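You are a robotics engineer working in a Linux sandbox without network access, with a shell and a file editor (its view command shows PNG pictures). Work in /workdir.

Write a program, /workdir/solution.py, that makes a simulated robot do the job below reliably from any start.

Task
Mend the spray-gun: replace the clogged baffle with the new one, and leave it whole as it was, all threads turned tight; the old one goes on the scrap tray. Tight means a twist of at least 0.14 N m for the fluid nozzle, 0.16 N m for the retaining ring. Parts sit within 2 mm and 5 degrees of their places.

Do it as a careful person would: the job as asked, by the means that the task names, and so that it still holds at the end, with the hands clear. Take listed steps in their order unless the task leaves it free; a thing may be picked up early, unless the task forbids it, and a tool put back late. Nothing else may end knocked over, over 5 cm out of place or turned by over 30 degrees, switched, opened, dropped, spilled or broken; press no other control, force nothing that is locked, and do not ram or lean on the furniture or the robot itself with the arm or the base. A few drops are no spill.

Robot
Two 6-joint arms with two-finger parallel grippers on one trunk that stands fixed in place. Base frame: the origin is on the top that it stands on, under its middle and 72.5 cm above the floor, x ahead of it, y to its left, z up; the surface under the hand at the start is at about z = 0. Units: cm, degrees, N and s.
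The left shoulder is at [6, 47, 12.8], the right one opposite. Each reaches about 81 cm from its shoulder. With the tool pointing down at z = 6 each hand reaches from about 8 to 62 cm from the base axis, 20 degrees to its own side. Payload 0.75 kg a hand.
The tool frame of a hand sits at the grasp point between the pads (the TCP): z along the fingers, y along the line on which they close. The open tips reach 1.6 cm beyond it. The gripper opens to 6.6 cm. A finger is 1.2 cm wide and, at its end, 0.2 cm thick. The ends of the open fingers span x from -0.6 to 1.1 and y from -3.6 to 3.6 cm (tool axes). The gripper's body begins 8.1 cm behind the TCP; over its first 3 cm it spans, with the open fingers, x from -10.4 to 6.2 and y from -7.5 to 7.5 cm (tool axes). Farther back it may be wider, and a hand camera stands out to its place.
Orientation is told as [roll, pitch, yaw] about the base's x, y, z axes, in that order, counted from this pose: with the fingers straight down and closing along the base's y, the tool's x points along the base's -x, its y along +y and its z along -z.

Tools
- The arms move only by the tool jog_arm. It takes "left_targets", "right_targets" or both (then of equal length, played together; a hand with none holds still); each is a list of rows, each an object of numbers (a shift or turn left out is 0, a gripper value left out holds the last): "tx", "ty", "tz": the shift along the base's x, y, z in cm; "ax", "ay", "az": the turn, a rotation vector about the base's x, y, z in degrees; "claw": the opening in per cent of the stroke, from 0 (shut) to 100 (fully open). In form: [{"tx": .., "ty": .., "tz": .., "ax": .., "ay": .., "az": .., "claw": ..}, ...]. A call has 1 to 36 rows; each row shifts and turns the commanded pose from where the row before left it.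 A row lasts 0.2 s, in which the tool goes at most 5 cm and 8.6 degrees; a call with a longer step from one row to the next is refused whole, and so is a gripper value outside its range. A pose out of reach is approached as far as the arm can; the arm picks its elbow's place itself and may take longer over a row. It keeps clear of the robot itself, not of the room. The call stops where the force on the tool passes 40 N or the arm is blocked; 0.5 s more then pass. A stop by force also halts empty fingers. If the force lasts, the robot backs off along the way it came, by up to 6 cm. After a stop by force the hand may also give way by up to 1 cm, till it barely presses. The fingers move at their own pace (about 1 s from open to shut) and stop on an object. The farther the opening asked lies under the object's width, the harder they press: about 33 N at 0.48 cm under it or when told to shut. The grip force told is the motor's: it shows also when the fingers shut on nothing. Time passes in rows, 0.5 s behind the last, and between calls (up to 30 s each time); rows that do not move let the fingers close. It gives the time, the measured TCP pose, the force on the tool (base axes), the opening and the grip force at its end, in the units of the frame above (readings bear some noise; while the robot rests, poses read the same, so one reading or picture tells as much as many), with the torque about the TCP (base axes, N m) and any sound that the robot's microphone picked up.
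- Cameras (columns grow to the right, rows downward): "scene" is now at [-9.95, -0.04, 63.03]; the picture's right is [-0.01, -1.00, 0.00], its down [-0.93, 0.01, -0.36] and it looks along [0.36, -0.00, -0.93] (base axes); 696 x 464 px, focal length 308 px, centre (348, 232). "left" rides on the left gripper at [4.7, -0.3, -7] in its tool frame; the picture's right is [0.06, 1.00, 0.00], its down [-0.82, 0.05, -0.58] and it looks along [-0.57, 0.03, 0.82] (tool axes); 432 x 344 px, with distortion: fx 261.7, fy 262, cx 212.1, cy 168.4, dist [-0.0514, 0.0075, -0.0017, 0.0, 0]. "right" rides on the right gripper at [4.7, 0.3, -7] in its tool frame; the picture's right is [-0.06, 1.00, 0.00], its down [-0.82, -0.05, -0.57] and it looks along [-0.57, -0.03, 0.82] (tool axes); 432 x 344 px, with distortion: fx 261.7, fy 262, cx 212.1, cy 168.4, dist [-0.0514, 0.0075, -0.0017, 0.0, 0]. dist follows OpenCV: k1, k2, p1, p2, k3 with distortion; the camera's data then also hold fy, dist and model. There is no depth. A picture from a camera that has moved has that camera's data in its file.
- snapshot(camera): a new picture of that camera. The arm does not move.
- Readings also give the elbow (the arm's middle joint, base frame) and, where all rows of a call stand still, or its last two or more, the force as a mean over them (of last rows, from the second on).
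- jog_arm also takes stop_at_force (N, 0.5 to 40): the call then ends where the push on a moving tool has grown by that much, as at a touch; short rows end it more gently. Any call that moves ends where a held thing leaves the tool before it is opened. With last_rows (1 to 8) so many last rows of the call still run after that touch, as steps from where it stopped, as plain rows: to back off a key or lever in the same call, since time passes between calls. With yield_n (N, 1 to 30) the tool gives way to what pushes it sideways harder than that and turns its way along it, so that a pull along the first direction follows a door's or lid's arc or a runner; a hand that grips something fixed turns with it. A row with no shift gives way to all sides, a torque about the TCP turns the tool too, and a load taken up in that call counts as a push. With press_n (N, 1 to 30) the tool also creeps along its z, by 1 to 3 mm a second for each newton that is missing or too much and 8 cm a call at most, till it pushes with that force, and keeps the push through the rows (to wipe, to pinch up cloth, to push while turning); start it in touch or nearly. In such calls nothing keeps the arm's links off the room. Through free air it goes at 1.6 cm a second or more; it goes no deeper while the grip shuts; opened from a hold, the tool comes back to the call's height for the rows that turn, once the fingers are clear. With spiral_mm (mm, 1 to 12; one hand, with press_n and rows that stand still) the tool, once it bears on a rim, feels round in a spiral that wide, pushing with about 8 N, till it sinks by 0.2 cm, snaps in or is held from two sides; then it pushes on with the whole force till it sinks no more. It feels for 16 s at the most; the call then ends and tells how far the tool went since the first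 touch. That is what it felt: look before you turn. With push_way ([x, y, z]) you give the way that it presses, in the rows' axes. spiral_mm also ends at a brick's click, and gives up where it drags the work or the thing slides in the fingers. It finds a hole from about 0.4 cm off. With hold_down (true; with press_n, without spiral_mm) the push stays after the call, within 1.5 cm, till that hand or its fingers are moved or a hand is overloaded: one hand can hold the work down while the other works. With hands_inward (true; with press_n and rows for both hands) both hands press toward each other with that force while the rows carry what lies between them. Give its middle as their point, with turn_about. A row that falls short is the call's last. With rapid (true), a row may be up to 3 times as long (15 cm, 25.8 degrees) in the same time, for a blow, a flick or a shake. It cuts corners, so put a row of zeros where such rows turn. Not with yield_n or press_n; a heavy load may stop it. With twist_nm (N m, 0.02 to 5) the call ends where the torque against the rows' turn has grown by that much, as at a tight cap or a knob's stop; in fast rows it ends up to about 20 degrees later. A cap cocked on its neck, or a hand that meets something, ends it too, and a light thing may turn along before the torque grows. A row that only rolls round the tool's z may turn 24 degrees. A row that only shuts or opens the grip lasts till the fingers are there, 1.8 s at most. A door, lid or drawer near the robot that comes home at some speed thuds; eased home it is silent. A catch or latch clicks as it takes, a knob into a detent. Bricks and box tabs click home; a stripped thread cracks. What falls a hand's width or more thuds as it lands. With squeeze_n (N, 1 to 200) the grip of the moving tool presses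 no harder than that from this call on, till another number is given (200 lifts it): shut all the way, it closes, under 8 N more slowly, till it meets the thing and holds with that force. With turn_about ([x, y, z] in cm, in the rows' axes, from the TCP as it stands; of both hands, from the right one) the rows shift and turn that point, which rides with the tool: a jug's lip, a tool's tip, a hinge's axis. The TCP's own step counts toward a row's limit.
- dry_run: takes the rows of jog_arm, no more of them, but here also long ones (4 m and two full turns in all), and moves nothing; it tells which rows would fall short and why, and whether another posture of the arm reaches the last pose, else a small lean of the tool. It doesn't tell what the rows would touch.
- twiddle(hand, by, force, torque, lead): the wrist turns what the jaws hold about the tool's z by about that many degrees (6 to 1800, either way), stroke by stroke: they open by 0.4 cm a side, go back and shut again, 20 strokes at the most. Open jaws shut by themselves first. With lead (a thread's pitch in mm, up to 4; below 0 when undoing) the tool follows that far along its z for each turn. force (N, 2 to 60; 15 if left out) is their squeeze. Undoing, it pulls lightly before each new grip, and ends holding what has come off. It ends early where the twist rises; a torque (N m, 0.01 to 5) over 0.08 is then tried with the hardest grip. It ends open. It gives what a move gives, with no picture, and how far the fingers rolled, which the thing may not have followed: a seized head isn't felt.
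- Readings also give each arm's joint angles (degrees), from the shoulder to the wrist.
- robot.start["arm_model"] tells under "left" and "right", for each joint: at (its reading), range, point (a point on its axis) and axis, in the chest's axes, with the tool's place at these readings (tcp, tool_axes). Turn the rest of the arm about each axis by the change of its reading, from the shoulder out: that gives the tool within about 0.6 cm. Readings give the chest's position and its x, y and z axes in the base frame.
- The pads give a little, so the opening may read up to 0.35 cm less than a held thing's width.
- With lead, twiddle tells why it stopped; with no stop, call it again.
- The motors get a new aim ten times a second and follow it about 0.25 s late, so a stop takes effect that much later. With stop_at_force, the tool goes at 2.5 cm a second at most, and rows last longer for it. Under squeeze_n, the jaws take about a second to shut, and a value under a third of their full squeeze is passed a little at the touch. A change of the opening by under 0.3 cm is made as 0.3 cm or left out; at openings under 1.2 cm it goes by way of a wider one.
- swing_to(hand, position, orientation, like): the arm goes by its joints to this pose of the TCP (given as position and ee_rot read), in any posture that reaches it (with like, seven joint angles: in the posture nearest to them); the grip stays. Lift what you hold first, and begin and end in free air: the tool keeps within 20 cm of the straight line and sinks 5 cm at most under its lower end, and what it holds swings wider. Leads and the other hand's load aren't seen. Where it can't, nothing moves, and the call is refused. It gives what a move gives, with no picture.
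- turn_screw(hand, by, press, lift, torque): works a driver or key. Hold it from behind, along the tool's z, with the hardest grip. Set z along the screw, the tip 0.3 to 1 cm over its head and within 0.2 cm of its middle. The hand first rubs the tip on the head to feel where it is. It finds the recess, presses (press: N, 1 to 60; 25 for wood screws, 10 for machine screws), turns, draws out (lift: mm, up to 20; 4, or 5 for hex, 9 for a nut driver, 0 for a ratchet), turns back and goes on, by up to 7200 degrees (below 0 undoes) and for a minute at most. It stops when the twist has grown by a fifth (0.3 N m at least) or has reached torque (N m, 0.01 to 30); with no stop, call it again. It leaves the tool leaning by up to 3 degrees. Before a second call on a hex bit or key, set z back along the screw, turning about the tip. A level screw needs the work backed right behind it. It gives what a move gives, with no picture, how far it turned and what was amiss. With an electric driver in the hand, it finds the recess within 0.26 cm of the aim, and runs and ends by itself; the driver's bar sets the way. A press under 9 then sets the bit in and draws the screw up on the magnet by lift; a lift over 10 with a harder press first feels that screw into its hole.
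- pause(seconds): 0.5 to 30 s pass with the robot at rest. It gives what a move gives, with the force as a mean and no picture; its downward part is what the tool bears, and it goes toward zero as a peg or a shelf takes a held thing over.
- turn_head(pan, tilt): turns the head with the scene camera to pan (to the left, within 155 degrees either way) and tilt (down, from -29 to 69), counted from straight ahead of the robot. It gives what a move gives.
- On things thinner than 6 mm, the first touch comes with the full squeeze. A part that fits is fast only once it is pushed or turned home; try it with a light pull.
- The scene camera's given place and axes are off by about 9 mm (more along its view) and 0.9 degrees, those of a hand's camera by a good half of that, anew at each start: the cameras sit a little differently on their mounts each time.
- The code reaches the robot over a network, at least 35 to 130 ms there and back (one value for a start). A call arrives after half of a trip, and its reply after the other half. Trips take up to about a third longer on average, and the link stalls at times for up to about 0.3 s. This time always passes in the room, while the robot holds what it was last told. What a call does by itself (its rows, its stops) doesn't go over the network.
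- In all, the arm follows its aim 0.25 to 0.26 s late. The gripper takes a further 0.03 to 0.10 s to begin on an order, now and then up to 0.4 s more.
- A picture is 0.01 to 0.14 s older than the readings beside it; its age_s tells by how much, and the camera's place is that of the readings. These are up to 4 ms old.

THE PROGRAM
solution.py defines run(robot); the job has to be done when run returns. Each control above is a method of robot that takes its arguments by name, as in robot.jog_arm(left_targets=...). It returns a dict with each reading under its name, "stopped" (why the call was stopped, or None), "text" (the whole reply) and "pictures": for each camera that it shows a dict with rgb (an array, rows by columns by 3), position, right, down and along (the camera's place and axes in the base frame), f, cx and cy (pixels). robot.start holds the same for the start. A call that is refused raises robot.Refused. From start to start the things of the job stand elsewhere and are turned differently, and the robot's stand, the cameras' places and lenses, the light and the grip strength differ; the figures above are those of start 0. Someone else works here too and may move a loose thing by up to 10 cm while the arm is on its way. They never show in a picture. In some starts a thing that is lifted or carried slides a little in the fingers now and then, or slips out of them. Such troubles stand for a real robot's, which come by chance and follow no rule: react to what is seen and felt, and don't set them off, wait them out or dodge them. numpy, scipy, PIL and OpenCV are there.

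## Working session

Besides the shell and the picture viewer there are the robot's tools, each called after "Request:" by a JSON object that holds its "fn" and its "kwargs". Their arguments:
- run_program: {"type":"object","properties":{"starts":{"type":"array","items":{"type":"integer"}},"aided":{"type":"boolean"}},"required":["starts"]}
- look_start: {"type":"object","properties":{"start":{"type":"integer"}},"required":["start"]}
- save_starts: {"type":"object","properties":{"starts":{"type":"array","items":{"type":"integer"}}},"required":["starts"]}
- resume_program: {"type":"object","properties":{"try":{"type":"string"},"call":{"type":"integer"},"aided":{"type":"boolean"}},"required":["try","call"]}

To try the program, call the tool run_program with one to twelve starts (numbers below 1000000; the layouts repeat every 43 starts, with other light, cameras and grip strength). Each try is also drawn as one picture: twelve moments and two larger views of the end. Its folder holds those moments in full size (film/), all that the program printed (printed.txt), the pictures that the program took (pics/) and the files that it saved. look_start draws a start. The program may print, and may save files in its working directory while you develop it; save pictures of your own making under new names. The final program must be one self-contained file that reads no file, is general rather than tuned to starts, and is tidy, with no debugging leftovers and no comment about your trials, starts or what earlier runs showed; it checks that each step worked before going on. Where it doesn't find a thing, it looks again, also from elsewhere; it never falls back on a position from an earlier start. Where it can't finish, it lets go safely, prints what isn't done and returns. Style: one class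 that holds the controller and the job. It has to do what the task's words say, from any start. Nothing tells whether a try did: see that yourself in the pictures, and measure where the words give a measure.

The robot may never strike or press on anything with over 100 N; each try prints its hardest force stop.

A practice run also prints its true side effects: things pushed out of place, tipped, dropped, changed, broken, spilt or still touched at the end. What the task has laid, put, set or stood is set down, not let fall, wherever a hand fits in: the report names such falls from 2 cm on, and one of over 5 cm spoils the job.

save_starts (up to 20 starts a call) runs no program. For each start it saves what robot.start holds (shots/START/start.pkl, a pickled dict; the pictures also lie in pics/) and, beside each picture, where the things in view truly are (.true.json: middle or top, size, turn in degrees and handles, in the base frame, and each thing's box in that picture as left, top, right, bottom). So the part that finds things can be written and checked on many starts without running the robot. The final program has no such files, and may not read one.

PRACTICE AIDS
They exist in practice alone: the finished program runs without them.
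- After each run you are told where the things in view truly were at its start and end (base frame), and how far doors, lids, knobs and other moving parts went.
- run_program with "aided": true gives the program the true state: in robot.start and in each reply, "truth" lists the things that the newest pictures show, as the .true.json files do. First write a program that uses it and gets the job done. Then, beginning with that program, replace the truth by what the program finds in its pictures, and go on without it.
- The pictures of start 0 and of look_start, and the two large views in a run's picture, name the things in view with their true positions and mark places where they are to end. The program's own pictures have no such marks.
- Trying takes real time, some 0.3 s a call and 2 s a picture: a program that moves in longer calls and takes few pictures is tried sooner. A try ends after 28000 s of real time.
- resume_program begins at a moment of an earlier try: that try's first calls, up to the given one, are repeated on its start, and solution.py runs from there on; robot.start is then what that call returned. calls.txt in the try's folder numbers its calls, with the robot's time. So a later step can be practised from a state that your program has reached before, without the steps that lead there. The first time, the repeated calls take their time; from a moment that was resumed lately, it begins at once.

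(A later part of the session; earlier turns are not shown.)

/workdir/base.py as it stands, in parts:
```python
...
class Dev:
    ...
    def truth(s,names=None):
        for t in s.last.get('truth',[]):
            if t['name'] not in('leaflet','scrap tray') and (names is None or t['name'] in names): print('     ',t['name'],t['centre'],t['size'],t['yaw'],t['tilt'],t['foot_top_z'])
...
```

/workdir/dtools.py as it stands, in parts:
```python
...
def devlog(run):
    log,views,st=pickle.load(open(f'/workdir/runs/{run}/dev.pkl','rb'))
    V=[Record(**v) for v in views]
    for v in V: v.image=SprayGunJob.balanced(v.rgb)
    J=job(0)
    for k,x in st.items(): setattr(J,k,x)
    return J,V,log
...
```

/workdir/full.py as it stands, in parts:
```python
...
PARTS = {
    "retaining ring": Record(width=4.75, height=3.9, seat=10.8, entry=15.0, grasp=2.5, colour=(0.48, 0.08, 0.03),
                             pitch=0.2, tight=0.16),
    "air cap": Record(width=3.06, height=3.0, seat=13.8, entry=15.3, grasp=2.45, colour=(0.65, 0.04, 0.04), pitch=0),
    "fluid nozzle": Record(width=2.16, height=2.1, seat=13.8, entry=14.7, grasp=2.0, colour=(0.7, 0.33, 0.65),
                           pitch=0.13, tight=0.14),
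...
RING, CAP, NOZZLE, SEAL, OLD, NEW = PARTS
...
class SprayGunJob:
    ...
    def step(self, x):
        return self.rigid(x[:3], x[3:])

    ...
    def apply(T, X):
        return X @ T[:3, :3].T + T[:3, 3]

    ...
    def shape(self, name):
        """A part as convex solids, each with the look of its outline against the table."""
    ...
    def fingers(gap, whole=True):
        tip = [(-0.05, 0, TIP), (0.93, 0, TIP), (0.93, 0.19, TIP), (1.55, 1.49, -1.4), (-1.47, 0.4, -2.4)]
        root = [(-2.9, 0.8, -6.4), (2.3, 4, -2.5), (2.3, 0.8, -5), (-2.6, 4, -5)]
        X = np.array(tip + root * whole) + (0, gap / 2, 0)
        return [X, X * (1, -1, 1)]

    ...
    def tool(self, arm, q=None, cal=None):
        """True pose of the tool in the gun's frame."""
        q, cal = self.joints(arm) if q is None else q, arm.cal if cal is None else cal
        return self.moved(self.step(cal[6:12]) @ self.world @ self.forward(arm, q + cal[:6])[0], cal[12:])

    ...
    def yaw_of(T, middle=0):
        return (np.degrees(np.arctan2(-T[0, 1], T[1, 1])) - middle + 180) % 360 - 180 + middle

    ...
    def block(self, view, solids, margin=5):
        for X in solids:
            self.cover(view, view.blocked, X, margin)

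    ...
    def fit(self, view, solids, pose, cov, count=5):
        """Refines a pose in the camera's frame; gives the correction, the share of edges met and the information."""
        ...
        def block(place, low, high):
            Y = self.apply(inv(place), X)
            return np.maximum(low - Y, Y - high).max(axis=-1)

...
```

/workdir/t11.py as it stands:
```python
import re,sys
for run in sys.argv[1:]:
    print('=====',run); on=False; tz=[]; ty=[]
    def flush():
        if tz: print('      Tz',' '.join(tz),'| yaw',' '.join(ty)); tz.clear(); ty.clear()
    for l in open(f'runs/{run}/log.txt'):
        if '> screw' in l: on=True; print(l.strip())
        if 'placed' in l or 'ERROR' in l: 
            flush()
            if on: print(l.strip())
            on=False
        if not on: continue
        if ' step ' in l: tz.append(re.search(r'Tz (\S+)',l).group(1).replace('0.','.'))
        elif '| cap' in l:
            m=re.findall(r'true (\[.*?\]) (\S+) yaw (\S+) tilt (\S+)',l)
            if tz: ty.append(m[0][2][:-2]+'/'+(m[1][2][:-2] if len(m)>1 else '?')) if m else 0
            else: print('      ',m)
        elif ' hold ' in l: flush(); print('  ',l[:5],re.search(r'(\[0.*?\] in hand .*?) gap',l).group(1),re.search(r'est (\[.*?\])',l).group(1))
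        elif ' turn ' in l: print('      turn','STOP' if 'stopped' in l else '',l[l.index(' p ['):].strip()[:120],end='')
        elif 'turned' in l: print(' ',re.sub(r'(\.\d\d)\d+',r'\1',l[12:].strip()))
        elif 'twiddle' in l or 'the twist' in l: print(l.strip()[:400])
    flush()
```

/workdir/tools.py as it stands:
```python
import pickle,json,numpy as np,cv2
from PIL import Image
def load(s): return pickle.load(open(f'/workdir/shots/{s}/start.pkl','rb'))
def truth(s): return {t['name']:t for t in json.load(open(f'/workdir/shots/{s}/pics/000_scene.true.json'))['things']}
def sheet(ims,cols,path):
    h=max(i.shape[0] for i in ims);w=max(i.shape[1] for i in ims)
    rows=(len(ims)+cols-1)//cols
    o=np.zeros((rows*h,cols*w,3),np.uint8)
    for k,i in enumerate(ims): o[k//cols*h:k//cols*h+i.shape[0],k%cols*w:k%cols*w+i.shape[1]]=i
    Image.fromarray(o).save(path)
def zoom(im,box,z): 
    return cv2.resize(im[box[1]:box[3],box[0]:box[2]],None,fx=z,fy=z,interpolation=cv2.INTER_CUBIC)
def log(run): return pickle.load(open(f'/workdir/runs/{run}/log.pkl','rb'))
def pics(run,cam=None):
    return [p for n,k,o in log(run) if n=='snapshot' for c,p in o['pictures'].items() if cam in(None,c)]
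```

```bash
cd /workdir; grep -A12 "pick_up air cap" runs/015_start4/log.txt | head -30 | cut -c1-220; echo; awk '/pick_up air cap/{p=1} p' runs/015_start12/log.txt | grep -v -E "find_tray|scene" | cut -c1-200 | head -90
```

```text
 505  679.0  > pick_up air cap
 505  679.0    best_grasp air cap [14.01 -1.07 -0.19] -> (-90, 0) p [ 0.15 -0.27 22.07] zax [-1.49 -1.71] yaw -110.8 F [0.4, 0.1, -3.8] Tz 0.03 gap 3.58 0.0
 506  682.5    travel [14.01 -1.29 10.26] 4.86 -> None p [14.49 -1.01 10.25] zax [-0.12 -0.4 ] yaw -89.2 F [1.1, -0.8, 2.2] Tz 0.02 gap 4.89 0.0
 507  682.5    locate 79 left air cap [0.66] [14.02 -1.1  -0.51] true [14.  -0.9] 0.00 yaw -90.0 tilt 0
 509  684.4    locate 80 left air cap [0.7] [14.02 -1.12 -0.31] true [14.  -0.9] 0.00 yaw -90.0 tilt 0
 510  686.8    sink_to [14.02 -1.34  2.69] -> None p [13.83 -1.33  2.65] zax [-0.01 -0.01] yaw -90.2 F [0.3, -0.9, 3.1] Tz 0.03 gap 4.89 0.1
 511  686.8    locate 81 left air cap [0.66] [14.06 -1.15 -0.29] true [14.  -0.9] 0.00 yaw -90.0 tilt 0
 512  687.9    trim True 1 [ 0.07  0.02  0.04 -0.42 -0.28 -0.16]
 515  690.2    lower [14.06 -1.37  2.16] -> False p [14.04 -1.3   1.88] zax [-0.11 -0.  ] yaw -90.1 F [5.5, -6.7, -1.6] Tz 0.01 gap 4.89 0.1
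 517  691.9  !! ERROR the air cap isn't between the fingers
Traceback (most recent call last):
  File "solution.py", line 1183, in run
    if not J.next_step(): break
--
 519  694.5  > pick_up air cap
 519  694.5    > search air cap
 520  701.3      !! MOVED air cap [36.1, 8.0, 9.1] [25.6, 45.6, 30.6] 2
 520  701.3      travel [ 4.12 36.43 30.  ] -> None p [ 3.78 36.34 31.03] zax [1.57 0.25] yaw -0.2 F [0.9, -0.2, -4.6] Tz -0.01 gap 3.37 32.7
 521  702.5      travel [  4.12 -51.57  30.  ] -> None p [  3.95 -51.49  30.14] zax [0.48 0.1 ] yaw 0.1 F [4.3, 0.6, 0.6] Tz -0.03 gap 4.82 0.0
 521  702.5      > survey
 522  702.5        find_tray True [0.41, 0.79]
 522  702.5        locate 83 scene retaining ring [0.91] [11.83  6.94  0.04] true [12.  7.] 0.00 yaw 104.0 tilt 0
 522  702.5        locate 83 scene clogged baffle [0.76] [  1.24 -29.96   0.17] true [  1.2 -29.7] 0.40 yaw -107.0 tilt 0
 522  702.5        locate 83 scene air cap [0.42, 0.4, 0.39] [ -3.95 -12.87   0.04] true [ 3.6 36.6] 29.10 yaw 0.0 tilt 2
 523  706.3      !! MOVED air cap [25.6, 45.6, 30.7] [26.0, 45.7, 29.7] 0
 523  706.3      travel [ 4.12 36.43 30.  ] -> None p [ 4.21 36.5  30.07] zax [-0.33  0.36] yaw -0.0 F [-0.6, -0.6, 3.7] Tz 0.04 gap 3.37 32.8
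 524  707.5      travel [  4.12 -51.57  30.  ] -> None p [  4.2  -51.67  29.95] zax [-0.23 -0.03] yaw 0.1 F [-3.3, -0.5, -1.2] Tz -0.03 gap 4.82 0.0
--
 525  707.5  > pick_up air cap
 525  707.5    best_grasp air cap [ -3.95 -12.87   0.  ] -> None p [ 4.25 36.55 30.01] zax [-0.24  0.06] yaw 0.1 F [-0.7, -0.7, 2.8] Tz 0.0 gap 3.37 32.9

 530  738.8  > pick_up air cap
 530  738.8    best_grasp air cap [-9.92 12.03 -0.2 ] -> (-90, 0) p [ 0.11 -0.25 21.6 ] zax [-0.57  1.24] yaw -132.7 F [-3.8, 6.5, -4.4] Tz 0.0 gap 3.6 0.0
 531  742.8    travel [-9.92 11.81 10.25] 4.86 -> None p [-9.9  11.86 10.9 ] zax [ 0.96 -0.24] yaw -90.2 F [-1.3, -1.5, 3.1] Tz 0.0 gap 4.9 0.1
 532  742.8    locate 81 left air cap [0.66] [-9.99 11.96 -0.27] true [-10.   12.1] 0.00 yaw -92.0 tilt 0
 534  744.8    locate 82 left air cap [0.6] [-10.01  11.91  -0.19] true [-10.   12.1] 0.00 yaw -92.0 tilt 0
 535  747.2    sink_to [-10.01  11.69   2.81] -> None p [-9.81 11.75  2.9 ] zax [ 0.24 -0.25] yaw -90.0 F [-0.1, -2.2, 2.8] Tz -0.04 gap 4.9 0.0
 536  747.2    locate 83 left air cap [0.64] [-9.99 11.88 -0.18] true [-10.   12.1] 0.00 yaw -92.0 tilt 0
 537  748.5    trim True 1 [ 0.05  0.07  0.03 -0.06 -0.14  0.03]
 540  750.9    lower [-9.99 11.66  2.27] -> False p [-10.03  11.65   2.31] zax [0.14 0.03] yaw -89.7 F [1.4, -1.7, 3.1] Tz 0.0 gap 4.9 0.0
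 542  752.9    close_on air cap [-9.99 11.88 -0.18] -> None p [-10.    11.65   2.31] zax [ 0.25 -0.08] yaw -89.4 F [0.2, -2.2, 0.6] Tz 0.04 gap 2.88 32.7
 544  754.7    hold 84 air cap [0.65, 0.66] in hand [0.24 0.01 2.59] ax [1.27 0.02] gap 2.88 est [-9.97 11.89  4.67] yaw -2.4 true [-10.   12.1] 4.80 yaw -93.0 tilt 0
 545  756.9  > put_on
 546  760.1    travel [ 0.01 -0.3  21.5 ] -> None p [-0.14 -0.71 20.9 ] zax [-0.13  1.83] yaw -87.3 F [-4.6, 7.6, -4.7] Tz -0.01 gap 2.86 32.9
 547  760.1    hold 85 air cap [0.62, 0.59] in hand [0.24 0.01 2.6 ] ax [ 1.31 -0.01] gap 2.86 est [-0.15 -0.39 18.31] yaw -0.2 true [-0.2 -0.3] 18.50 yaw -91.0 tilt 2
 547  760.1    sight 85 True [0.63] change [ 0.    0.15 -0.03  0.11 -0.01  0.03] at [-0.14 -0.56 20.87]
 549  762.4    hold 86 air cap [0.66, 0.56] in hand [0.24 0.01 2.6 ] ax [ 1.32 -0.04] gap 2.86 est [ 0.04 -0.1  16.93] yaw -0.2 true [ 0.  -0.1] 17.10 yaw -91.0 tilt 1
 549  762.4    sight 86 True [0.58] change [ 0.    0.03 -0.   -0.08  0.09  0.05] at [ 0.06 -0.38 19.52]
 550  765.0    sink_to [ 0.   -0.3  18.29] -> None p [-0.01 -0.11 18.37] zax [-0.22  1.27] yaw -87.2 F [4.3, -8.2, 2.6] Tz 0.01 gap 2.86 32.8
 551  765.0    hold 87 air cap [0.63, 0.6] in hand [0.25 0.02 2.59] ax [ 1.28 -0.11] gap 2.86 est [-0.02  0.19 15.79] yaw -0.2 true [0.  0.1] 15.90 yaw -91.0 tilt 1
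 551  765.0    sight 87 True [0.64] change [ 0.02  0.05  0.01 -0.31 -0.    0.06] at [ 0.01 -0.06 18.38]
 563  775.7    trim False 12 [ 0.04  0.01  0.01 -0.9  -0.39  0.14]
 564  776.5    dip 0.4 -> None p [ 0.05 -0.35 17.66] zax [-0.    0.66] yaw -87.1 F [0.3, -1.3, 1.9] Tz 0.0 gap 2.86 32.7
 573  783.5    lower [ 0.05 -0.38 15.78] -> True p [ 0.09 -0.33 16.16] zax [-0.03  1.06] yaw -87.3 F [2.1, -2.6, 15.6] Tz 0.03 gap 2.86 32.8
 573  783.5  placed air cap true [ 0.  -0.1] 13.80 yaw -91.0 tilt 0
 575  785.3  let_go  -> None p [ 0.04 -0.35 16.17] zax [-0.22  0.95] yaw -87.3 F [1.5, -2.7, 1.2] Tz 0.0 gap 4.47 0.1
 576  787.3  > survey
 577  787.3  > pick_up retaining ring
 577  787.3    best_grasp retaining ring [12.05  6.89  0.01] -> (-90, 0) p [-0.   -0.38 21.11] zax [-0.52  1.16] yaw -87.5 F [-3.1, 7.0, -5.0] Tz 0.0 gap 4.47 0.1
 578  790.8    travel [12.05  6.67 10.51] 6.55 -> None p [12.02  6.79 10.85] zax [-0.15 -0.3 ] yaw -90.3 F [0.9, -1.6, 2.8] Tz 0.0 gap 6.57 0.0
 579  790.8    locate 89 left retaining ring [0.74] [12.01  6.98 -0.11] true [12.   6.9] 0.00 yaw 105.0 tilt 0
 581  792.6    locate 90 left retaining ring [0.7] [12.04  7.07 -0.01] true [12.   6.9] 0.00 yaw 105.0 tilt 0
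 582  795.3    sink_to [12.04  6.85  3.04] -> None p [11.96  6.86  2.82] zax [ 0.27 -0.03] yaw -89.9 F [1.1, -1.3, 3.1] Tz -0.02 gap 6.57 0.1
 583  795.3    locate 91 left retaining ring [0.82] [12.03  7.06 -0.01] true [12.   6.9] 0.00 yaw 105.0 tilt 0
 583  795.3    trim True 0 [-0.07  0.02 -0.07 -0.03 -0.27  0.1 ]
 585  797.5    lower [12.03  6.84  2.49] -> False p [12.06  6.87  2.48] zax [-0.13  0.27] yaw -89.9 F [2.8, -2.5, -1.7] Tz 0.01 gap 6.57 0.0
 587  800.0    close_on retaining ring [12.03  7.06 -0.01] -> None p [12.19  6.9   2.61] zax [-0.03  0.48] yaw -90.0 F [0.5, -1.1, -0.5] Tz 0.0 gap 4.54 32.9
 589  801.8    hold 92 retaining ring [0.9, 0.9] in hand [0.19 0.   2.6 ] ax [1.13 0.01] gap 4.54 est [12.14  7.14  4.85] yaw 3.2 true [12.1  6.9] 4.80 yaw 105.0 tilt 0
 590  804.1  > put_on
 591  807.1    travel [-0.   -0.24 21.5 ] -> None p [ 0.04 -0.26 21.5 ] zax [0.34 1.01] yaw -90.0 F [-1.1, 3.8, -1.4] Tz 0.03 gap 4.54 32.9
 592  807.1    hold 93 retaining ring [0.7, 0.7] in hand [0.19 0.01 2.6 ] ax [ 1.02 -0.07] gap 4.54 est [ 0.06 -0.02 18.91] yaw 2.9 true [ 0.  -0.2] 18.80 yaw 105.0 tilt 1
 592  807.1    sight 93 True [0.63] change [ 0.03  0.02 -0.   -0.06  0.09 -0.  ] at [ 0.07 -0.24 21.5 ]
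 594  809.4    hold 94 retaining ring [0.65, 0.65] in hand [0.19 0.01 2.6 ] ax [ 1.06 -0.06] gap 4.54 est [ 0.04 -0.12 17.52] yaw 6.9 true [ 0.  -0.3] 17.40 yaw 105.0 tilt 1
 594  809.4    sight 94 True [0.6] change [ 0.02  0.01 -0.04 -0.07  0.1   0.02] at [ 0.06 -0.34 20.08]
 595  811.6    trim True 1 [ 0.09  0.    0.15 -0.17  0.19  0.14]
 596  813.3    sink_to [-0.   -0.24 18.  ] -> None p [ 0.07 -0.12 17.92] zax [-0.26  1.08] yaw -89.9 F [2.4, -3.0, 3.0] Tz 0.02 gap 4.54 32.4
 597  813.3    hold 95 retaining ring [0.75, 0.75] in hand [0.19 0.   2.61] ax [0.91 0.01] gap 4.54 est [ 0.06  0.11 15.31] yaw 8.6 true [ 0.  -0.1] 15.20 yaw 105.0 tilt 1
 597  813.3    sight 95 True [0.63] change [-0.03  0.02 -0.02 -0.17  0.02  0.05] at [ 0.04 -0.1  17.9 ]
 605  821.2    trim True 8 [-0.03  0.02 -0.03 -0.2   0.2  -0.14]
 606  822.0    dip 0.4 -> None p [ 0.02 -0.34 17.25] zax [-0.57  1.52] yaw -90.1 F [-5.0, 7.4, -4.2] Tz 0.0 gap 4.54 32.4
 611  826.0    lower [-0.01 -0.32 13.41] -> True p [ 0.1  -0.38 16.78] zax [0.52 0.29] yaw -89.8 F [3.8, -5.3, 15.4] Tz 0.0 gap 4.54 32.8
 613  827.4    hold 96 retaining ring [0.72, 0.72] in hand [0.2  0.01 2.6 ] ax [ 0.78 -0.03] gap 4.54 est [ 0.01 -0.04 15.4 ] yaw 10.5 true [-0.1 -0.3] 15.30 yaw 105.0 tilt 1
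 613  827.4    sight 96 True [0.63] change [ 0.01  0.01 -0.   -0.16  0.03  0.08] at [ 0.03 -0.27 18.  ]
 625  838.2    trim False 12 [ 0.06 -0.04  0.04 -0.83  0.1  -0.07]
 626  839.0    dip 0.4 -> None p [ 0.08 -0.2  17.62] zax [-0.33  0.15] yaw -90.1 F [0.3, -2.7, 2.5] Tz 0.04 gap 4.54 32.6
 641  851.2    lower [ 0.06 -0.23 13.4 ] -> True p [ 0.09 -0.12 14.87] zax [0.07 0.83] yaw -89.9 F [0.9, -1.5, 11.0] Tz 0.01 gap 4.54 32.7
 643  853.6    hold 97 retaining ring [0.73, 0.73] in hand [0.2  0.   2.61] ax [ 0.79 -0.02] gap 4.54 est [-0.16 -0.   15.59] yaw 11.4 true [-0.2 -0.3] 15.50 yaw 105.0 tilt 1
 643  853.6    sight 97 True [0.63] change [ 0.01 -0.   -0.   -0.11  0.01 -0.02] at [-0.15 -0.23 18.19]
 650  860.8    trim True 7 [-0.03  0.03 -0.01 -0.26 -0.41  0.04]
 651  861.5    dip 0.4 -> None p [-0.03 -0.34 17.38] zax [0.3  0.82] yaw -90.0 F [-1.5, 3.1, -1.7] Tz -0.04 gap 4.54 33.0
 656  865.5    lower [-0.01 -0.34 13.41] -> True p [-0.04 -0.33 16.72] zax [-0.01  0.73] yaw -89.8 F [0.3, -3.4, 14.1] Tz 0.04 gap 4.54 32.8
 658  867.1    hold 98 retaining ring [0.77, 0.77] in hand [0.19 0.   2.61] ax [ 0.76 -0.02] gap 4.54 est [-0.04  0.09 15.22] yaw 12.2 true [-0.1 -0.2] 15.20 yaw 105.0 tilt 1
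 658  867.1    sight 98 True [0.67] change [ 0.    0.02  0.01 -0.1  -0.01 -0.01] at [-0.04 -0.13 17.84]
 666  875.2    trim True 8 [ 0.01  0.01  0.02 -0.32 -0.2  -0.37]
 667  876.0    dip 0.4 -> None p [ 0.09 -0.3  17.4 ] zax [-0.01  0.64] yaw -90.4 F [-0.1, 1.3, 1.0] Tz 0.0 gap 4.54 32.8
 672  879.9    lower [ 0.09 -0.3  13.41] -> True p [ 0.12 -0.28 16.68] zax [0.2  0.73] yaw -89.9 F [1.5, -2.5, 12.5] Tz 0.0 gap 4.54 33.1
 674  881.5    hold 99 retaining ring [0.76, 0.76] in hand [0.2  0.   2.61] ax [0.72 0.01] gap 4.54 est [-0.02  0.04 15.17] yaw 12.2 true [-0.1 -0.2] 15.10 yaw 105.0 tilt 1
 674  881.5    sight 99 True [0.62] change [ 0.    0.01  0.01 -0.04 -0.    0.04] at [-0.02 -0.19 17.78]
 686  892.6    trim False 12 [ 0.   -0.01  0.08  0.17 -0.3  -0.01]
 687  893.4    dip 0.4 -> None p [ 0.01 -0.34 17.36] zax [0.02 1.59] yaw -90.0 F [-4.2, 7.2, -2.4] Tz -0.03 gap 4.54 32.8
 701  905.0    lower [ 0.02 -0.3  13.4 ] -> True p [ 0.11 -0.22 14.9 ] zax [0.18 0.68] yaw -90.2 F [-0.6, 1.0, 16.7] Tz -0.03 gap 4.54 33.1
 703  907.4    hold 100 retaining ring [0.76, 0.76] in hand [ 0.2  -0.    2.61] ax [0.73 0.07] gap 4.54 est [ 0.01 -0.01 15.1 ] yaw 13.9 true [-0.1 -0.3] 15.00 yaw 105.0 tilt 1
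 703  907.4    sight 100 True [0.63] change [ 0.    0.    0.01 -0.04  0.    0.02] at [ 0.01 -0.24 17.72]
 709  913.5    trim True 6 [-0.02 -0.02  0.03 -0.17 -0.02 -0.  ]
 710  914.3    dip 0.4 -> None p [ 0.1  -0.27 17.41] zax [0.1  0.96] yaw -90.0 F [0.4, -0.8, 2.4] Tz 0.02 gap 4.54 33.2
 724  925.9    lower [ 0.1  -0.26 13.4 ] -> True p [ 0.19 -0.18 14.91] zax [0.17 0.45] yaw -90.1 F [0.5, 0.6, 16.3] Tz -0.06 gap 4.54 33.0
 726  928.3    hold 101 retaining ring [0.75, 0.75] in hand [0.2 0.  2.6] ax [ 0.74 -0.02] gap 4.54 est [-0.02  0.   15.02] yaw 12.3 true [-0.1 -0.3] 14.90 yaw 105.0 tilt 1
 726  928.3    sight 101 True [0.63] change [ 0.01  0.    0.01 -0.    0.01 -0.02] at [-0.03 -0.23 17.63]
 738  939.1    trim False 12 [-0.05  0.02  0.07  0.01 -0.21 -0.02]
 739  939.9    dip 0.4 -> None p [-0.11 -0.09 17.51] zax [-0.11  1.05] yaw -90.0 F [-0.8, 0.2, 0.4] Tz -0.02 gap 4.54 32.9
 744  943.9    lower [-0.11 -0.08 13.4 ] -> True p [-0.14 -0.   16.81] zax [-0.11  0.75] yaw -89.9 F [1.4, -1.9, 12.0] Tz 0.01 gap 4.54 32.7
 746  945.2    hold 102 retaining ring [0.76, 0.76] in hand [0.2  0.01 2.6 ] ax [ 0.77 -0.06] gap 4.54 est [-0.06  0.17 15.22] yaw 11.9 true [-0.1 -0.1] 15.10 yaw 105.0 tilt 2
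 746  945.2    sight 102 True [0.67] change [-0.    0.    0.   -0.02 -0.01 -0.01] at [-0.06 -0.08 17.82]
 755  953.7    trim True 9 [-0.01 -0.02  0.04 -0.14 -0.27  0.17]
 756  954.5    dip 0.4 -> None p [-0.04 -0.32 17.48] zax [0.01 1.13] yaw -89.8 F [-1.5, 1.3, -0.2] Tz -0.02 gap 4.54 32.7
 771  966.7    lower [-0.04 -0.3  13.4 ] -> True p [ 0.02 -0.13 14.91] zax [0.08 0.72] yaw -89.8 F [1.9, 0.1, 16.2] Tz 0.0 gap 4.54 33.0
 773  969.0    hold 103 retaining ring [0.76, 0.76] in hand [0.2 0.  2.6] ax [0.76 0.  ] gap 4.54 est [-0.17  0.12 15.02] yaw 12.2 true [-0.2 -0.2] 14.90 yaw 105.0 tilt 2
 773  969.0    sight 103 True [0.63] change [ 0.   -0.    0.   -0.01 -0.   -0.  ] at [-0.17 -0.14 17.62]
 776  972.9    trim True 3 [ 0.02 -0.01  0.03  0.06 -0.1  -0.12]
 777  973.7    dip 0.4 -> None p [ 0.19 -0.32 17.43] zax [0.   1.02] yaw -90.1 F [-0.7, 1.5, 1.6] Tz 0.04 gap 4.54 32.7
 781  976.8    lower [ 0.19 -0.31 13.4 ] -> True p [ 0.3  -0.21 16.8 ] zax [0.09 0.82] yaw -90.0 F [3.8, -3.1, 14.8] Tz -0.06 gap 4.54 32.8
```

```bash
cd /workdir; for s in 6 13; do awk '/pick_up air cap/{p=1} /screw ret/{p=0} p' runs/015_start$s/log.txt | grep -E "hold|lower|placed|trim|put_on|close" | cut -c1-200 | head -50; echo; done; python3 t11.py 015_start13 | tail -42 | grep -v Tz\ [.-] | cut -c1-200
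```

```text
 945  979.6    trim True 1 [ 0.01  0.04 -0.1   0.2  -0.    0.05]
 947  981.2    lower [-11.98  14.7    2.3 ] -> False p [-11.96  14.81   2.28] zax [0.08 0.1 ] yaw -90.0 F [-1.1, 2.6, 2.4] Tz -0.03 gap 4.86 0.0
 949  983.1    close_on air cap [-11.98  14.92  -0.15] -> None p [-11.93  14.85   2.27] zax [0.18 0.1 ] yaw -90.1 F [1.7, -3.1, -0.3] Tz 0.01 gap 2.88 33.1
 951  984.9    hold 90 air cap [0.58, 0.6] in hand [0.08 0.02 2.38] ax [1.34 0.08] gap 2.88 est [-11.9   14.92   4.88] yaw 0.9 true [-11.7  15.4] 5.00 yaw -89.0 tilt 0
 952  987.0  > put_on
 954  990.4    hold 91 air cap [0.54, 0.54] in hand [0.06 0.02 2.47] ax [1.13 0.03] gap 2.88 est [ 0.25 -0.35 18.37] yaw 2.0 true [ 0.2 -0.2] 18.60 yaw -89.0 tilt 2
 956  992.5    hold 92 air cap [0.56, 0.57] in hand [0.06 0.02 2.45] ax [ 1.27 -0.09] gap 2.88 est [ 0.04 -0.05 16.66] yaw -0.4 true [0.  0.1] 16.80 yaw -90.0 tilt 1
 958  994.7    hold 93 air cap [0.56, 0.56] in hand [0.09 0.03 2.37] ax [ 1.42 -0.02] gap 2.88 est [-0.04  0.07 15.69] yaw 1.3 true [-0.1  0.3] 15.80 yaw -90.0 tilt 1
 970 1005.3    trim False 12 [-0.03  0.01  0.05 -0.9  -0.18  0.06]
 980 1013.0    lower [-0.02 -0.21 15.57] -> True p [-0.04 -0.33 16.06] zax [0.2  1.12] yaw -91.2 F [2.2, -5.1, 14.2] Tz 0.02 gap 2.88 33.0
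 980 1013.0  placed air cap true [0. 0.] 13.80 yaw -90.0 tilt 0
 991 1026.3    trim True 1 [ 0.03 -0.   -0.01 -0.17 -0.18  0.35]
 993 1027.8    lower [-13.96   6.71   2.6 ] -> False p [-13.94   6.73   2.61] zax [ 0.17 -0.17] yaw -89.7 F [-0.7, -2.0, 1.9] Tz -0.01 gap 6.59 0.0
 995 1030.3    close_on retaining ring [-13.96   6.93   0.1 ] -> None p [-13.92   6.78   2.59] zax [ 0.16 -0.16] yaw -89.9 F [1.0, -2.2, -0.3] Tz -0.02 gap 4.54 33.0
 997 1032.0    hold 98 retaining ring [0.87, 0.86] in hand [0.17 0.   2.47] ax [0.37 0.04] gap 4.54 est [-13.78   7.04   5.07] yaw 17.6 true [-13.7   7.3] 4.90 yaw 105.0 tilt 0
 998 1034.3  > put_on
1000 1037.5    hold 99 retaining ring [0.6, 0.6] in hand [ 0.18 -0.    2.47] ax [0.14 0.01] gap 4.54 est [-0.11 -0.11 18.82] yaw 14.8 true [-0.1 -0.1] 18.70 yaw 104.0 tilt 1
1002 1039.9    hold 100 retaining ring [0.59, 0.59] in hand [ 0.2  -0.    2.47] ax [-0.06  0.08] gap 4.54 est [ 0.12 -0.05 17.17] yaw 14.0 true [0.1 0. ] 17.10 yaw 104.0 tilt 1
1003 1042.0    trim True 1 [-0.05 -0.03 -0.06 -0.15  0.24 -0.06]
1005 1043.4    hold 101 retaining ring [0.67, 0.67] in hand [ 0.17 -0.    2.49] ax [-0.21  0.07] gap 4.54 est [-0.01 -0.06 15.39] yaw 10.7 true [0.  0.1] 15.30 yaw 105.0 tilt 0
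1014 1051.8    trim True 9 [-0.02 -0.02  0.07  0.05 -0.21 -0.17]
1029 1063.6    lower [-0.01 -0.17 13.29] -> True p [-0.03 -0.23 14.86] zax [ 0.17 -0.48] yaw -90.0 F [3.1, -5.8, 12.5] Tz -0.06 gap 4.54 32.5
1031 1066.0    hold 102 retaining ring [0.66, 0.65] in hand [ 0.17 -0.    2.48] ax [-0.15  0.1 ] gap 4.54 est [-0.03  0.1  15.22] yaw 9.0 true [0.  0.2] 15.20 yaw 105.0 tilt 0
1043 1076.7    trim False 12 [-0.05  0.16 -0.12 -0.37  0.36  0.13]
1058 1088.8    lower [-0.04 -0.03 13.28] -> True p [-0.02 -0.07 14.86] zax [ 0.32 -0.52] yaw -90.1 F [3.1, -4.8, 12.4] Tz 0.02 gap 4.54 32.3
1060 1091.2    hold 103 retaining ring [0.67, 0.67] in hand [ 0.18 -0.01  2.48] ax [-0.04  0.15] gap 4.54 est [-0.12  0.03 15.35] yaw 9.2 true [-0.1  0.1] 15.30 yaw 105.0 tilt 0
1064 1095.7    trim True 4 [ 0.02  0.01 -0.    0.13 -0.11  0.09]
1082 1109.7    lower [ 0.01 -0.27 13.28] -> True p [-0.04 -0.29 13.96] zax [ 0.14 -0.33] yaw -89.9 F [1.8, -4.7, 14.6] Tz -0.02 gap 4.54 32.6

 748  880.7    trim True 4 [-0.02 -0.01 -0.01 -0.14 -0.32  0.24]
 750  882.3    lower [10.1  19.71  2.22] -> False p [10.18 19.77  2.3 ] zax [ 0.11 -0.24] yaw -89.9 F [-2.9, 3.0, 1.7] Tz 0.02 gap 4.82 0.1
 752  884.3    close_on air cap [10.1  19.93 -0.23] -> None p [10.21 19.75  2.29] zax [ 0.11 -0.24] yaw -89.9 F [-0.6, -0.7, -0.6] Tz 0.01 gap 2.88 32.6
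 754  886.1    hold 87 air cap [0.6, 0.61] in hand [0.18 0.03 2.47] ax [0.73 0.28] gap 2.88 est [10.16 19.98  4.8 ] yaw 0.5 true [10.  20.2] 5.00 yaw -90.0 tilt 0
 755  888.3  > put_on
 757  891.9    hold 88 air cap [0.56, 0.56] in hand [0.26 0.   2.38] ax [0.21 0.46] gap 2.88 est [ 0.38  0.04 18.72] yaw -0.3 true [0.3 0.1] 18.80 yaw -90.0 tilt 1
 759  894.1    hold 89 air cap [0.59, 0.59] in hand [0.19 0.02 2.44] ax [0.77 0.38] gap 2.88 est [-0.03 -0.38 16.75] yaw -0.3 true [-0.1 -0.2] 16.90 yaw -90.0 tilt 1
 761  896.3    hold 90 air cap [0.58, 0.57] in hand [0.21 0.02 2.38] ax [1.19 0.13] gap 2.88 est [-0.12 -0.   15.75] yaw 0.1 true [-0.2  0.1] 15.80 yaw -90.0 tilt 1
 762  898.4    trim True 1 [-0.01  0.03 -0.   -0.18 -0.2   0.11]
 771  905.6    lower [-0.05 -0.3  15.57] -> True p [-0.02 -0.27 16.03] zax [0.44 0.7 ] yaw -90.6 F [3.2, -6.1, 13.9] Tz -0.07 gap 2.88 33.3
 771  905.6  placed air cap true [-0.1  0.1] 13.80 yaw -90.0 tilt 0
 782  919.5    trim True 1 [-0.01  0.07  0.01  0.16 -0.03 -0.16]
 785  921.8    lower [-9.96 11.74  2.59] -> False p [-9.97 11.78  2.4 ] zax [-0.08  0.25] yaw -90.0 F [-1.2, 5.1, 1.6] Tz -0.05 gap 6.58 0.0
 787  924.3    close_on retaining ring [-9.96 11.96  0.09] -> None p [-10.01  11.66   2.41] zax [-0.19 -0.14] yaw -90.1 F [-0.6, -0.6, 0.3] Tz -0.02 gap 4.54 32.8
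 789  926.1    hold 95 retaining ring [0.86, 0.86] in hand [0.26 0.   2.31] ax [ 0.55 -0.08] gap 4.54 est [-10.03  11.97   5.06] yaw 9.0 true [-10.1  12. ] 5.00 yaw 104.0 tilt 0
 790  928.4  > put_on
 792  931.6    hold 96 retaining ring [0.62, 0.62] in hand [ 0.28 -0.01  2.3 ] ax [0.37 0.02] gap 4.54 est [-0.02  0.09 18.81] yaw 11.6 true [0. 0.] 18.70 yaw 104.0 tilt 1
 794  934.1    hold 97 retaining ring [0.58, 0.58] in hand [ 0.28 -0.01  2.3 ] ax [0.31 0.02] gap 4.54 est [ 0.16 -0.13 17.65] yaw 12.0 true [ 0.1 -0.2] 17.50 yaw 104.0 tilt 1
 798  938.7    trim True 4 [-0.01  0.02  0.02 -0.16  0.16 -0.07]
 800  940.8    hold 98 retaining ring [0.66, 0.66] in hand [ 0.27 -0.01  2.32] ax [0.21 0.09] gap 4.54 est [-0.2   0.09 15.4 ] yaw 10.1 true [-0.2  0.1] 15.30 yaw 104.0 tilt 1
 812  952.0    trim False 12 [ 0.01  0.   -0.15  0.68 -0.32 -0.18]
 833  968.9    lower [ 0.02 -0.28 13.11] -> True p [ 0.02 -0.31 13.78] zax [ 0.38 -0.31] yaw -89.9 F [2.4, -3.0, 15.5] Tz -0.1 gap 4.54 33.2

       [('[0. 0.]', '11.30', '-23.0', '0'), ('[0.  0.1]', '13.80', '-92.0', '0')]
    960  [0.34, 0.37] in hand [0.17 0.   2.58] ax [ 0.85 -0.52] [ 0.08  0.04 11.43]
      turn  p [ 0.   -0.52 13.87] zax [-0.79  0.5 ] yaw -99.5 F [3.6, -11.2, 9.6] Tz 0.07 gap 4.62 32.1  turned 267.62 z 11.28
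       [('[0. 0.]', '11.20', '120.0', '0'), ('[0.  0.1]', '13.80', '-92.0', '0')]
    969  [0.25, 0.35] in hand [0.23 0.   2.48] ax [0.25 0.07] [ 0.07  0.03 11.28]
       [('[0. 0.]', '11.20', '57.0', '0'), ('[0.  0.1]', '13.80', '-92.0', '0')]
   1030  [0.24, 0.37] in hand [0.15 0.   2.57] ax [ 0.35 -0.33] [ 0.08 -0.07 11.23]
       [('[0. 0.]', '11.20', '15.0', '0'), ('[0.  0.1]', '13.80', '-92.0', '0')]
   1091  [0.42, 0.33] in hand [0.44 0.01 1.92] ax [ 0.72 -0.24] [ 0.06 -0.16 11.87]
       [('[0. 0.]', '11.10', '-24.0', '0'), ('[0.  0.1]', '13.80', '-92.0', '0')]
   1151  [0.41, 0.42] in hand [0.24 0.01 2.17] ax [0.72 0.1 ] [ 0.03 -0.18 11.88]
       [('[0. 0.]', '11.10', '-83.0', '0'), ('[0.  0.1]', '13.80', '-92.0', '0')]
   1210  [0.4, 0.4] in hand [0.44 0.02 2.04] ax [ 0.41 -0.01] [ 0.01 -0.16 11.88]
       [('[0. 0.]', '11.10', '-152.0', '0'), ('[0.  0.1]', '13.80', '-92.0', '0')]
   1271  [0.41, 0.42] in hand [0.49 0.04 2.2 ] ax [-0.37 -0.48] [ 0.   -0.2  11.88]
       [('[0. 0.]', '11.00', '168.0', '0'), ('[0.  0.1]', '13.80', '-92.0', '0')]
   1330  [0.41, 0.4] in hand [0.58 0.02 2.16] ax [-0.11 -0.02] [ 0.02 -0.22 11.88]
      turn  p [ 0.   -0.69 13.89] zax [-1.31  2.11] yaw -99.4 F [-1.8, 5.0, -9.2] Tz 0.08 gap 4.59 32.1  turned 572.20 z 11.75
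       [('[0. 0.]', '10.90', '-50.0', '0'), ('[0.  0.1]', '13.80', '-92.0', '0')]
   1338  [0.41, 0.42] in hand [0.37 0.01 2.24] ax [0.15 0.36] [ 0.02 -0.17 11.83]
      turn STOP p [ 0.27  0.12 14.07] zax [-0.5   0.01] yaw 46.0 F [-0.4, 2.9, 0.5] Tz 0.0 gap 4.62 33.1  turned 606.24 z 11.83
       [('[0. 0.]', '10.90', '-84.0', '0'), ('[0.  0.1]', '13.80', '-92.0', '0')]
   1399  [0.41, 0.43] in hand [0.47 0.01 2.23] ax [-0.46  0.2 ] [ 0.04 -0.2  11.85]
      turn STOP p [ 0.44  0.01 14.04] zax [-0.87 -0.49] yaw 22.8 F [-0.7, 0.6, -0.2] Tz 0.0 gap 4.65 33.1  turned 663.48 z 11.82
       [('[0. 0.]', '10.90', '179.0', '0'), ('[0.  0.1]', '13.80', '-92.0', '0')]
1455 1450.4  placed retaining ring true [0. 0.] 10.80 yaw 140.0 tilt 0
```

```bash
cd /workdir; cat > t12.py <<'E'
from dtools import *
for run in sys.argv[1:]:
    J,V,log=devlog(run); arm=J.left
    L=[(i,v) for i,v in enumerate(V) if v.arm=='left']
    # calibration after the last sight before the nozzle / seal came off
    k=next(i for i,v in L if v.held==NOZZLE); cal=V[k].cal
    out={}
    for (i,v),(j,w) in zip(L,L[1:]):
        if v.held and v.held in v.truth and w.held==v.held or v.held and v.held in v.truth and 0:
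            pass
        if not v.held or v.held not in v.truth: continue
        J.now=[o for n,kk,o in log[:v.n] if 'left_position' in o][-1]
        T=J.tool(arm,v.q,cal)
        if norm(T[:2,3])>1.5: continue
        v.blocked[:]=0; J.block(v,[J.apply(inv(arm.mount),X) for X in J.fingers(v.gap)])
        axes=np.kron(np.eye(2),v.hold[:3,:3])
        x,sc,_=J.fit(v,J.shape(v.held),inv(arm.mount)@v.hold,axes.T@np.diag(np.square((0.15, 0.04, 0.12, 0.5, 0.8, 8)))@axes,2)
        H=v.hold@J.step(x); t=v.truth[v.held]
        e=J.apply(T@H,np.array([0,0,PARTS[v.held].height/2]))-(np.array(t['centre'])-J.g)
        e2=J.apply(J.tool(arm,v.q,v.cal)@H,np.array([0,0,PARTS[v.held].height/2]))-(np.array(t['centre'])-J.g)
        y=J.yaw_of(T); key=(v.held,int(round(y/45)*45),'on' if v.held in v.fitted else 'off' if OLD in v.fitted else 'put')
        out.setdefault(key,[]).append(np.r_[e,e2,sc])
    print(run)
    for key,e in out.items(): e=np.array(e); print('  %-40s'%(key,),len(e),'frozen',e.mean(0)[:3],'+-',e.std(0)[:3],'live',e.mean(0)[3:6],'score %.2f'%e.mean(0)[6])
E
python3 t12.py 015_start3 015_start4 015_start6 015_start12 015_start13 015_start0
```

```text
015_start3
  ('retaining ring', 90, 'off')            1 frozen [-0.04 -0.24  0.06] +- [0. 0. 0.] live [-0.05 -0.17  0.21] score 0.69
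  ('air cap', -90, 'off')                  1 frozen [-0.09 -0.14 -0.06] +- [0. 0. 0.] live [-0.1  -0.11  0.08] score 0.56
  ('fluid nozzle', 90, 'off')              1 frozen [-0.05 -0.19  0.02] +- [0. 0. 0.] live [-0.05 -0.19  0.02] score 0.43
  ('seal ring', -90, 'off')                1 frozen [-0.06 -0.05 -0.07] +- [0. 0. 0.] live [-0.05 -0.09 -0.09] score 0.83
  ('new baffle', -90, 'put')               3 frozen [-0.   -0.14 -0.11] +- [0.01 0.02 0.02] live [ 0.01 -0.2  -0.07] score 0.60
  ('seal ring', -90, 'put')                4 frozen [-0.02 -0.1  -0.11] +- [0.02 0.02 0.05] live [-0.01 -0.15  0.02] score 0.81
  ('fluid nozzle', -90, 'put')             3 frozen [-0.05 -0.08  0.02] +- [0.03 0.03 0.02] live [-0.02 -0.11  0.12] score 0.63
  ('fluid nozzle', 90, 'on')               6 frozen [-0.04 -0.13 -0.03] +- [0.02 0.01 0.03] live [-0.01 -0.14  0.03] score 0.60
  ('air cap', -90, 'put')                  3 frozen [-0.03 -0.08 -0.08] +- [0.03 0.03 0.1 ] live [ 0.02 -0.09 -0.04] score 0.57
  ('retaining ring', -90, 'put')           3 frozen [ 0.   -0.06  0.06] +- [0.01 0.02 0.01] live [ 0.05 -0.09  0.14] score 0.64
  ('retaining ring', 90, 'on')             9 frozen [-0.   -0.03 -0.09] +- [0.03 0.18 0.1 ] live [ 0.03 -0.05  0.01] score 0.33
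015_start4
  ('retaining ring', 90, 'off')            1 frozen [ 0.03 -0.26  0.11] +- [0. 0. 0.] live [-0.01 -0.18  0.21] score 0.79
  ('air cap', -90, 'off')                  1 frozen [ 0.04 -0.12 -0.11] +- [0. 0. 0.] live [-0.   -0.05  0.05] score 0.63
  ('fluid nozzle', 90, 'off')              1 frozen [-0.01 -0.19  0.14] +- [0. 0. 0.] live [-0.01 -0.19  0.14] score 0.40
  ('seal ring', -90, 'off')                1 frozen [ 0.   -0.02  0.  ] +- [0. 0. 0.] live [ 0.03 -0.05 -0.01] score 0.87
  ('new baffle', -45, 'put')               3 frozen [-0.02 -0.12 -0.  ] +- [0.01 0.02 0.02] live [ 0.03 -0.13  0.01] score 0.58
  ('seal ring', -90, 'put')                3 frozen [-0.02 -0.13 -0.07] +- [0.01 0.03 0.03] live [ 0.02 -0.12 -0.02] score 0.84
  ('fluid nozzle', -90, 'put')             3 frozen [ 0.03 -0.11  0.07] +- [0.04 0.01 0.01] live [ 0.05 -0.09  0.13] score 0.63
  ('fluid nozzle', 90, 'on')               6 frozen [-0.   -0.15  0.02] +- [0.01 0.01 0.04] live [-0.   -0.13  0.07] score 0.59
015_start6
  ('retaining ring', 90, 'off')            1 frozen [-0.07 -0.25  0.08] +- [0. 0. 0.] live [-0.09 -0.16  0.24] score 0.67
  ('air cap', -90, 'off')                  1 frozen [-0.02 -0.07 -0.14] +- [0. 0. 0.] live [-0.03 -0.03 -0.04] score 0.52
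  ('fluid nozzle', 90, 'off')              1 frozen [-0.06 -0.12 -0.07] +- [0. 0. 0.] live [-0.06 -0.12 -0.07] score 0.42
  ('seal ring', -90, 'off')                1 frozen [ 0.01 -0.07 -0.08] +- [0. 0. 0.] live [ 0.02 -0.08 -0.15] score 0.76
  ('new baffle', -45, 'put')               3 frozen [-0.05 -0.09  0.03] +- [0.03 0.01 0.02] live [ 0.   -0.1  -0.03] score 0.58
  ('seal ring', -90, 'put')                3 frozen [-0.   -0.1  -0.02] +- [0.   0.02 0.02] live [ 0.07 -0.1  -0.06] score 0.71
  ('fluid nozzle', -90, 'put')             5 frozen [ 0.01 -0.14  0.06] +- [0.03 0.02 0.06] live [ 0.04 -0.12  0.06] score 0.58
  ('fluid nozzle', 90, 'on')               12 frozen [-0.02 -0.15 -0.01] +- [0.02 0.01 0.03] live [ 0.01 -0.15 -0.02] score 0.53
  ('air cap', -90, 'put')                  3 frozen [ 0.02 -0.17 -0.16] +- [0.01 0.03 0.05] live [ 0.05 -0.18 -0.16] score 0.55
  ('retaining ring', -90, 'put')           5 frozen [-0.01 -0.07  0.06] +- [0.01 0.04 0.02] live [-0.01 -0.08  0.08] score 0.64
  ('retaining ring', 90, 'on')             11 frozen [-0.06 -0.22  0.77] +- [0.01 0.02 0.2 ] live [-0.06 -0.24  0.8 ] score 0.40
015_start12
  ('retaining ring', 90, 'off')            1 frozen [-0.06 -0.14 -0.  ] +- [0. 0. 0.] live [-0.06 -0.09  0.13] score 0.74
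  ('air cap', -90, 'off')                  1 frozen [-0.   -0.03 -0.2 ] +- [0. 0. 0.] live [0.02 0.09 0.05] score 0.57
  ('fluid nozzle', 90, 'off')              1 frozen [-0.  -0.1 -0.1] +- [0. 0. 0.] live [-0.  -0.1 -0.1] score 0.51
  ('seal ring', -90, 'off')                1 frozen [-0.07 -0.01 -0.01] +- [0. 0. 0.] live [-0.04 -0.06 -0.04] score 0.92
  ('new baffle', -45, 'put')               4 frozen [-0.06 -0.04 -0.12] +- [0.04 0.02 0.05] live [ 0.   -0.07 -0.06] score 0.60
  ('seal ring', -90, 'put')                3 frozen [-0.03 -0.1  -0.1 ] +- [0.02 0.02 0.05] live [ 0.04 -0.12  0.04] score 0.82
  ('fluid nozzle', -90, 'put')             3 frozen [-0.03 -0.11 -0.07] +- [0.03 0.01 0.01] live [ 0.   -0.12  0.06] score 0.62
  ('fluid nozzle', 90, 'on')               7 frozen [-0.03 -0.15 -0.05] +- [0.01 0.02 0.03] live [-0.01 -0.15  0.07] score 0.55
  ('air cap', -90, 'put')                  3 frozen [-0.01 -0.09 -0.29] +- [0.03 0.03 0.02] live [ 0.03 -0.   -0.19] score 0.63
  ('retaining ring', -90, 'put')           67 frozen [-0.01 -0.   -0.  ] +- [0.03 0.03 0.03] live [0.13 0.31 0.01] score 0.71
015_start13
  ('retaining ring', 90, 'off')            1 frozen [-0.08 -0.28  0.14] +- [0. 0. 0.] live [-0.1  -0.17  0.22] score 0.70
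  ('air cap', -90, 'off')                  1 frozen [-0.06 -0.11 -0.06] +- [0. 0. 0.] live [-0.04 -0.11  0.04] score 0.57
  ('fluid nozzle', 90, 'off')              1 frozen [-0.04 -0.11 -0.  ] +- [0. 0. 0.] live [-0.04 -0.11 -0.  ] score 0.47
  ('seal ring', -90, 'off')                1 frozen [-0.03 -0.1   0.09] +- [0. 0. 0.] live [ 0.01 -0.11 -0.03] score 0.84
  ('new baffle', -90, 'put')               3 frozen [-0.   -0.05  0.06] +- [0.03 0.03 0.03] live [ 0.04 -0.07 -0.01] score 0.57
  ('seal ring', -90, 'put')                3 frozen [-0.   -0.11  0.04] +- [0.01 0.03 0.06] live [ 0.04 -0.11  0.02] score 0.81
  ('fluid nozzle', -90, 'put')             3 frozen [ 0.01 -0.1   0.12] +- [0.02 0.01 0.04] live [ 0.07 -0.08  0.1 ] score 0.60
  ('fluid nozzle', 90, 'on')               11 frozen [-0.03 -0.17  0.06] +- [0.01 0.01 0.03] live [ 0.03 -0.16  0.04] score 0.59
  ('air cap', -90, 'put')                  3 frozen [ 0.01 -0.12 -0.1 ] +- [0.01 0.01 0.05] live [ 0.07 -0.09 -0.13] score 0.56
  ('retaining ring', -90, 'put')           3 frozen [-0.05  0.01  0.14] +- [0.03 0.03 0.03] live [0.02 0.04 0.11] score 0.62
  ('retaining ring', 90, 'on')             12 frozen [-0.03 -0.1   0.43] +- [0.03 0.13 0.47] live [ 0.03 -0.09  0.41] score 0.36
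015_start0
  ('retaining ring', 90, 'off')            1 frozen [-0.05 -0.22  0.09] +- [0. 0. 0.] live [-0.07 -0.16  0.12] score 0.63
  ('air cap', -90, 'off')                  1 frozen [-0.02 -0.11 -0.14] +- [0. 0. 0.] live [-0.02 -0.05 -0.04] score 0.55
  ('fluid nozzle', 90, 'off')              1 frozen [ 0.03 -0.16  0.17] +- [0. 0. 0.] live [ 0.03 -0.16  0.17] score 0.40
  ('seal ring', -90, 'off')                1 frozen [-0.   -0.06 -0.04] +- [0. 0. 0.] live [ 0.01 -0.07 -0.08] score 0.87
  ('new baffle', -90, 'put')               2 frozen [ 0.05 -0.07  0.  ] +- [0.01 0.03 0.03] live [ 0.05 -0.09 -0.04] score 0.46
```

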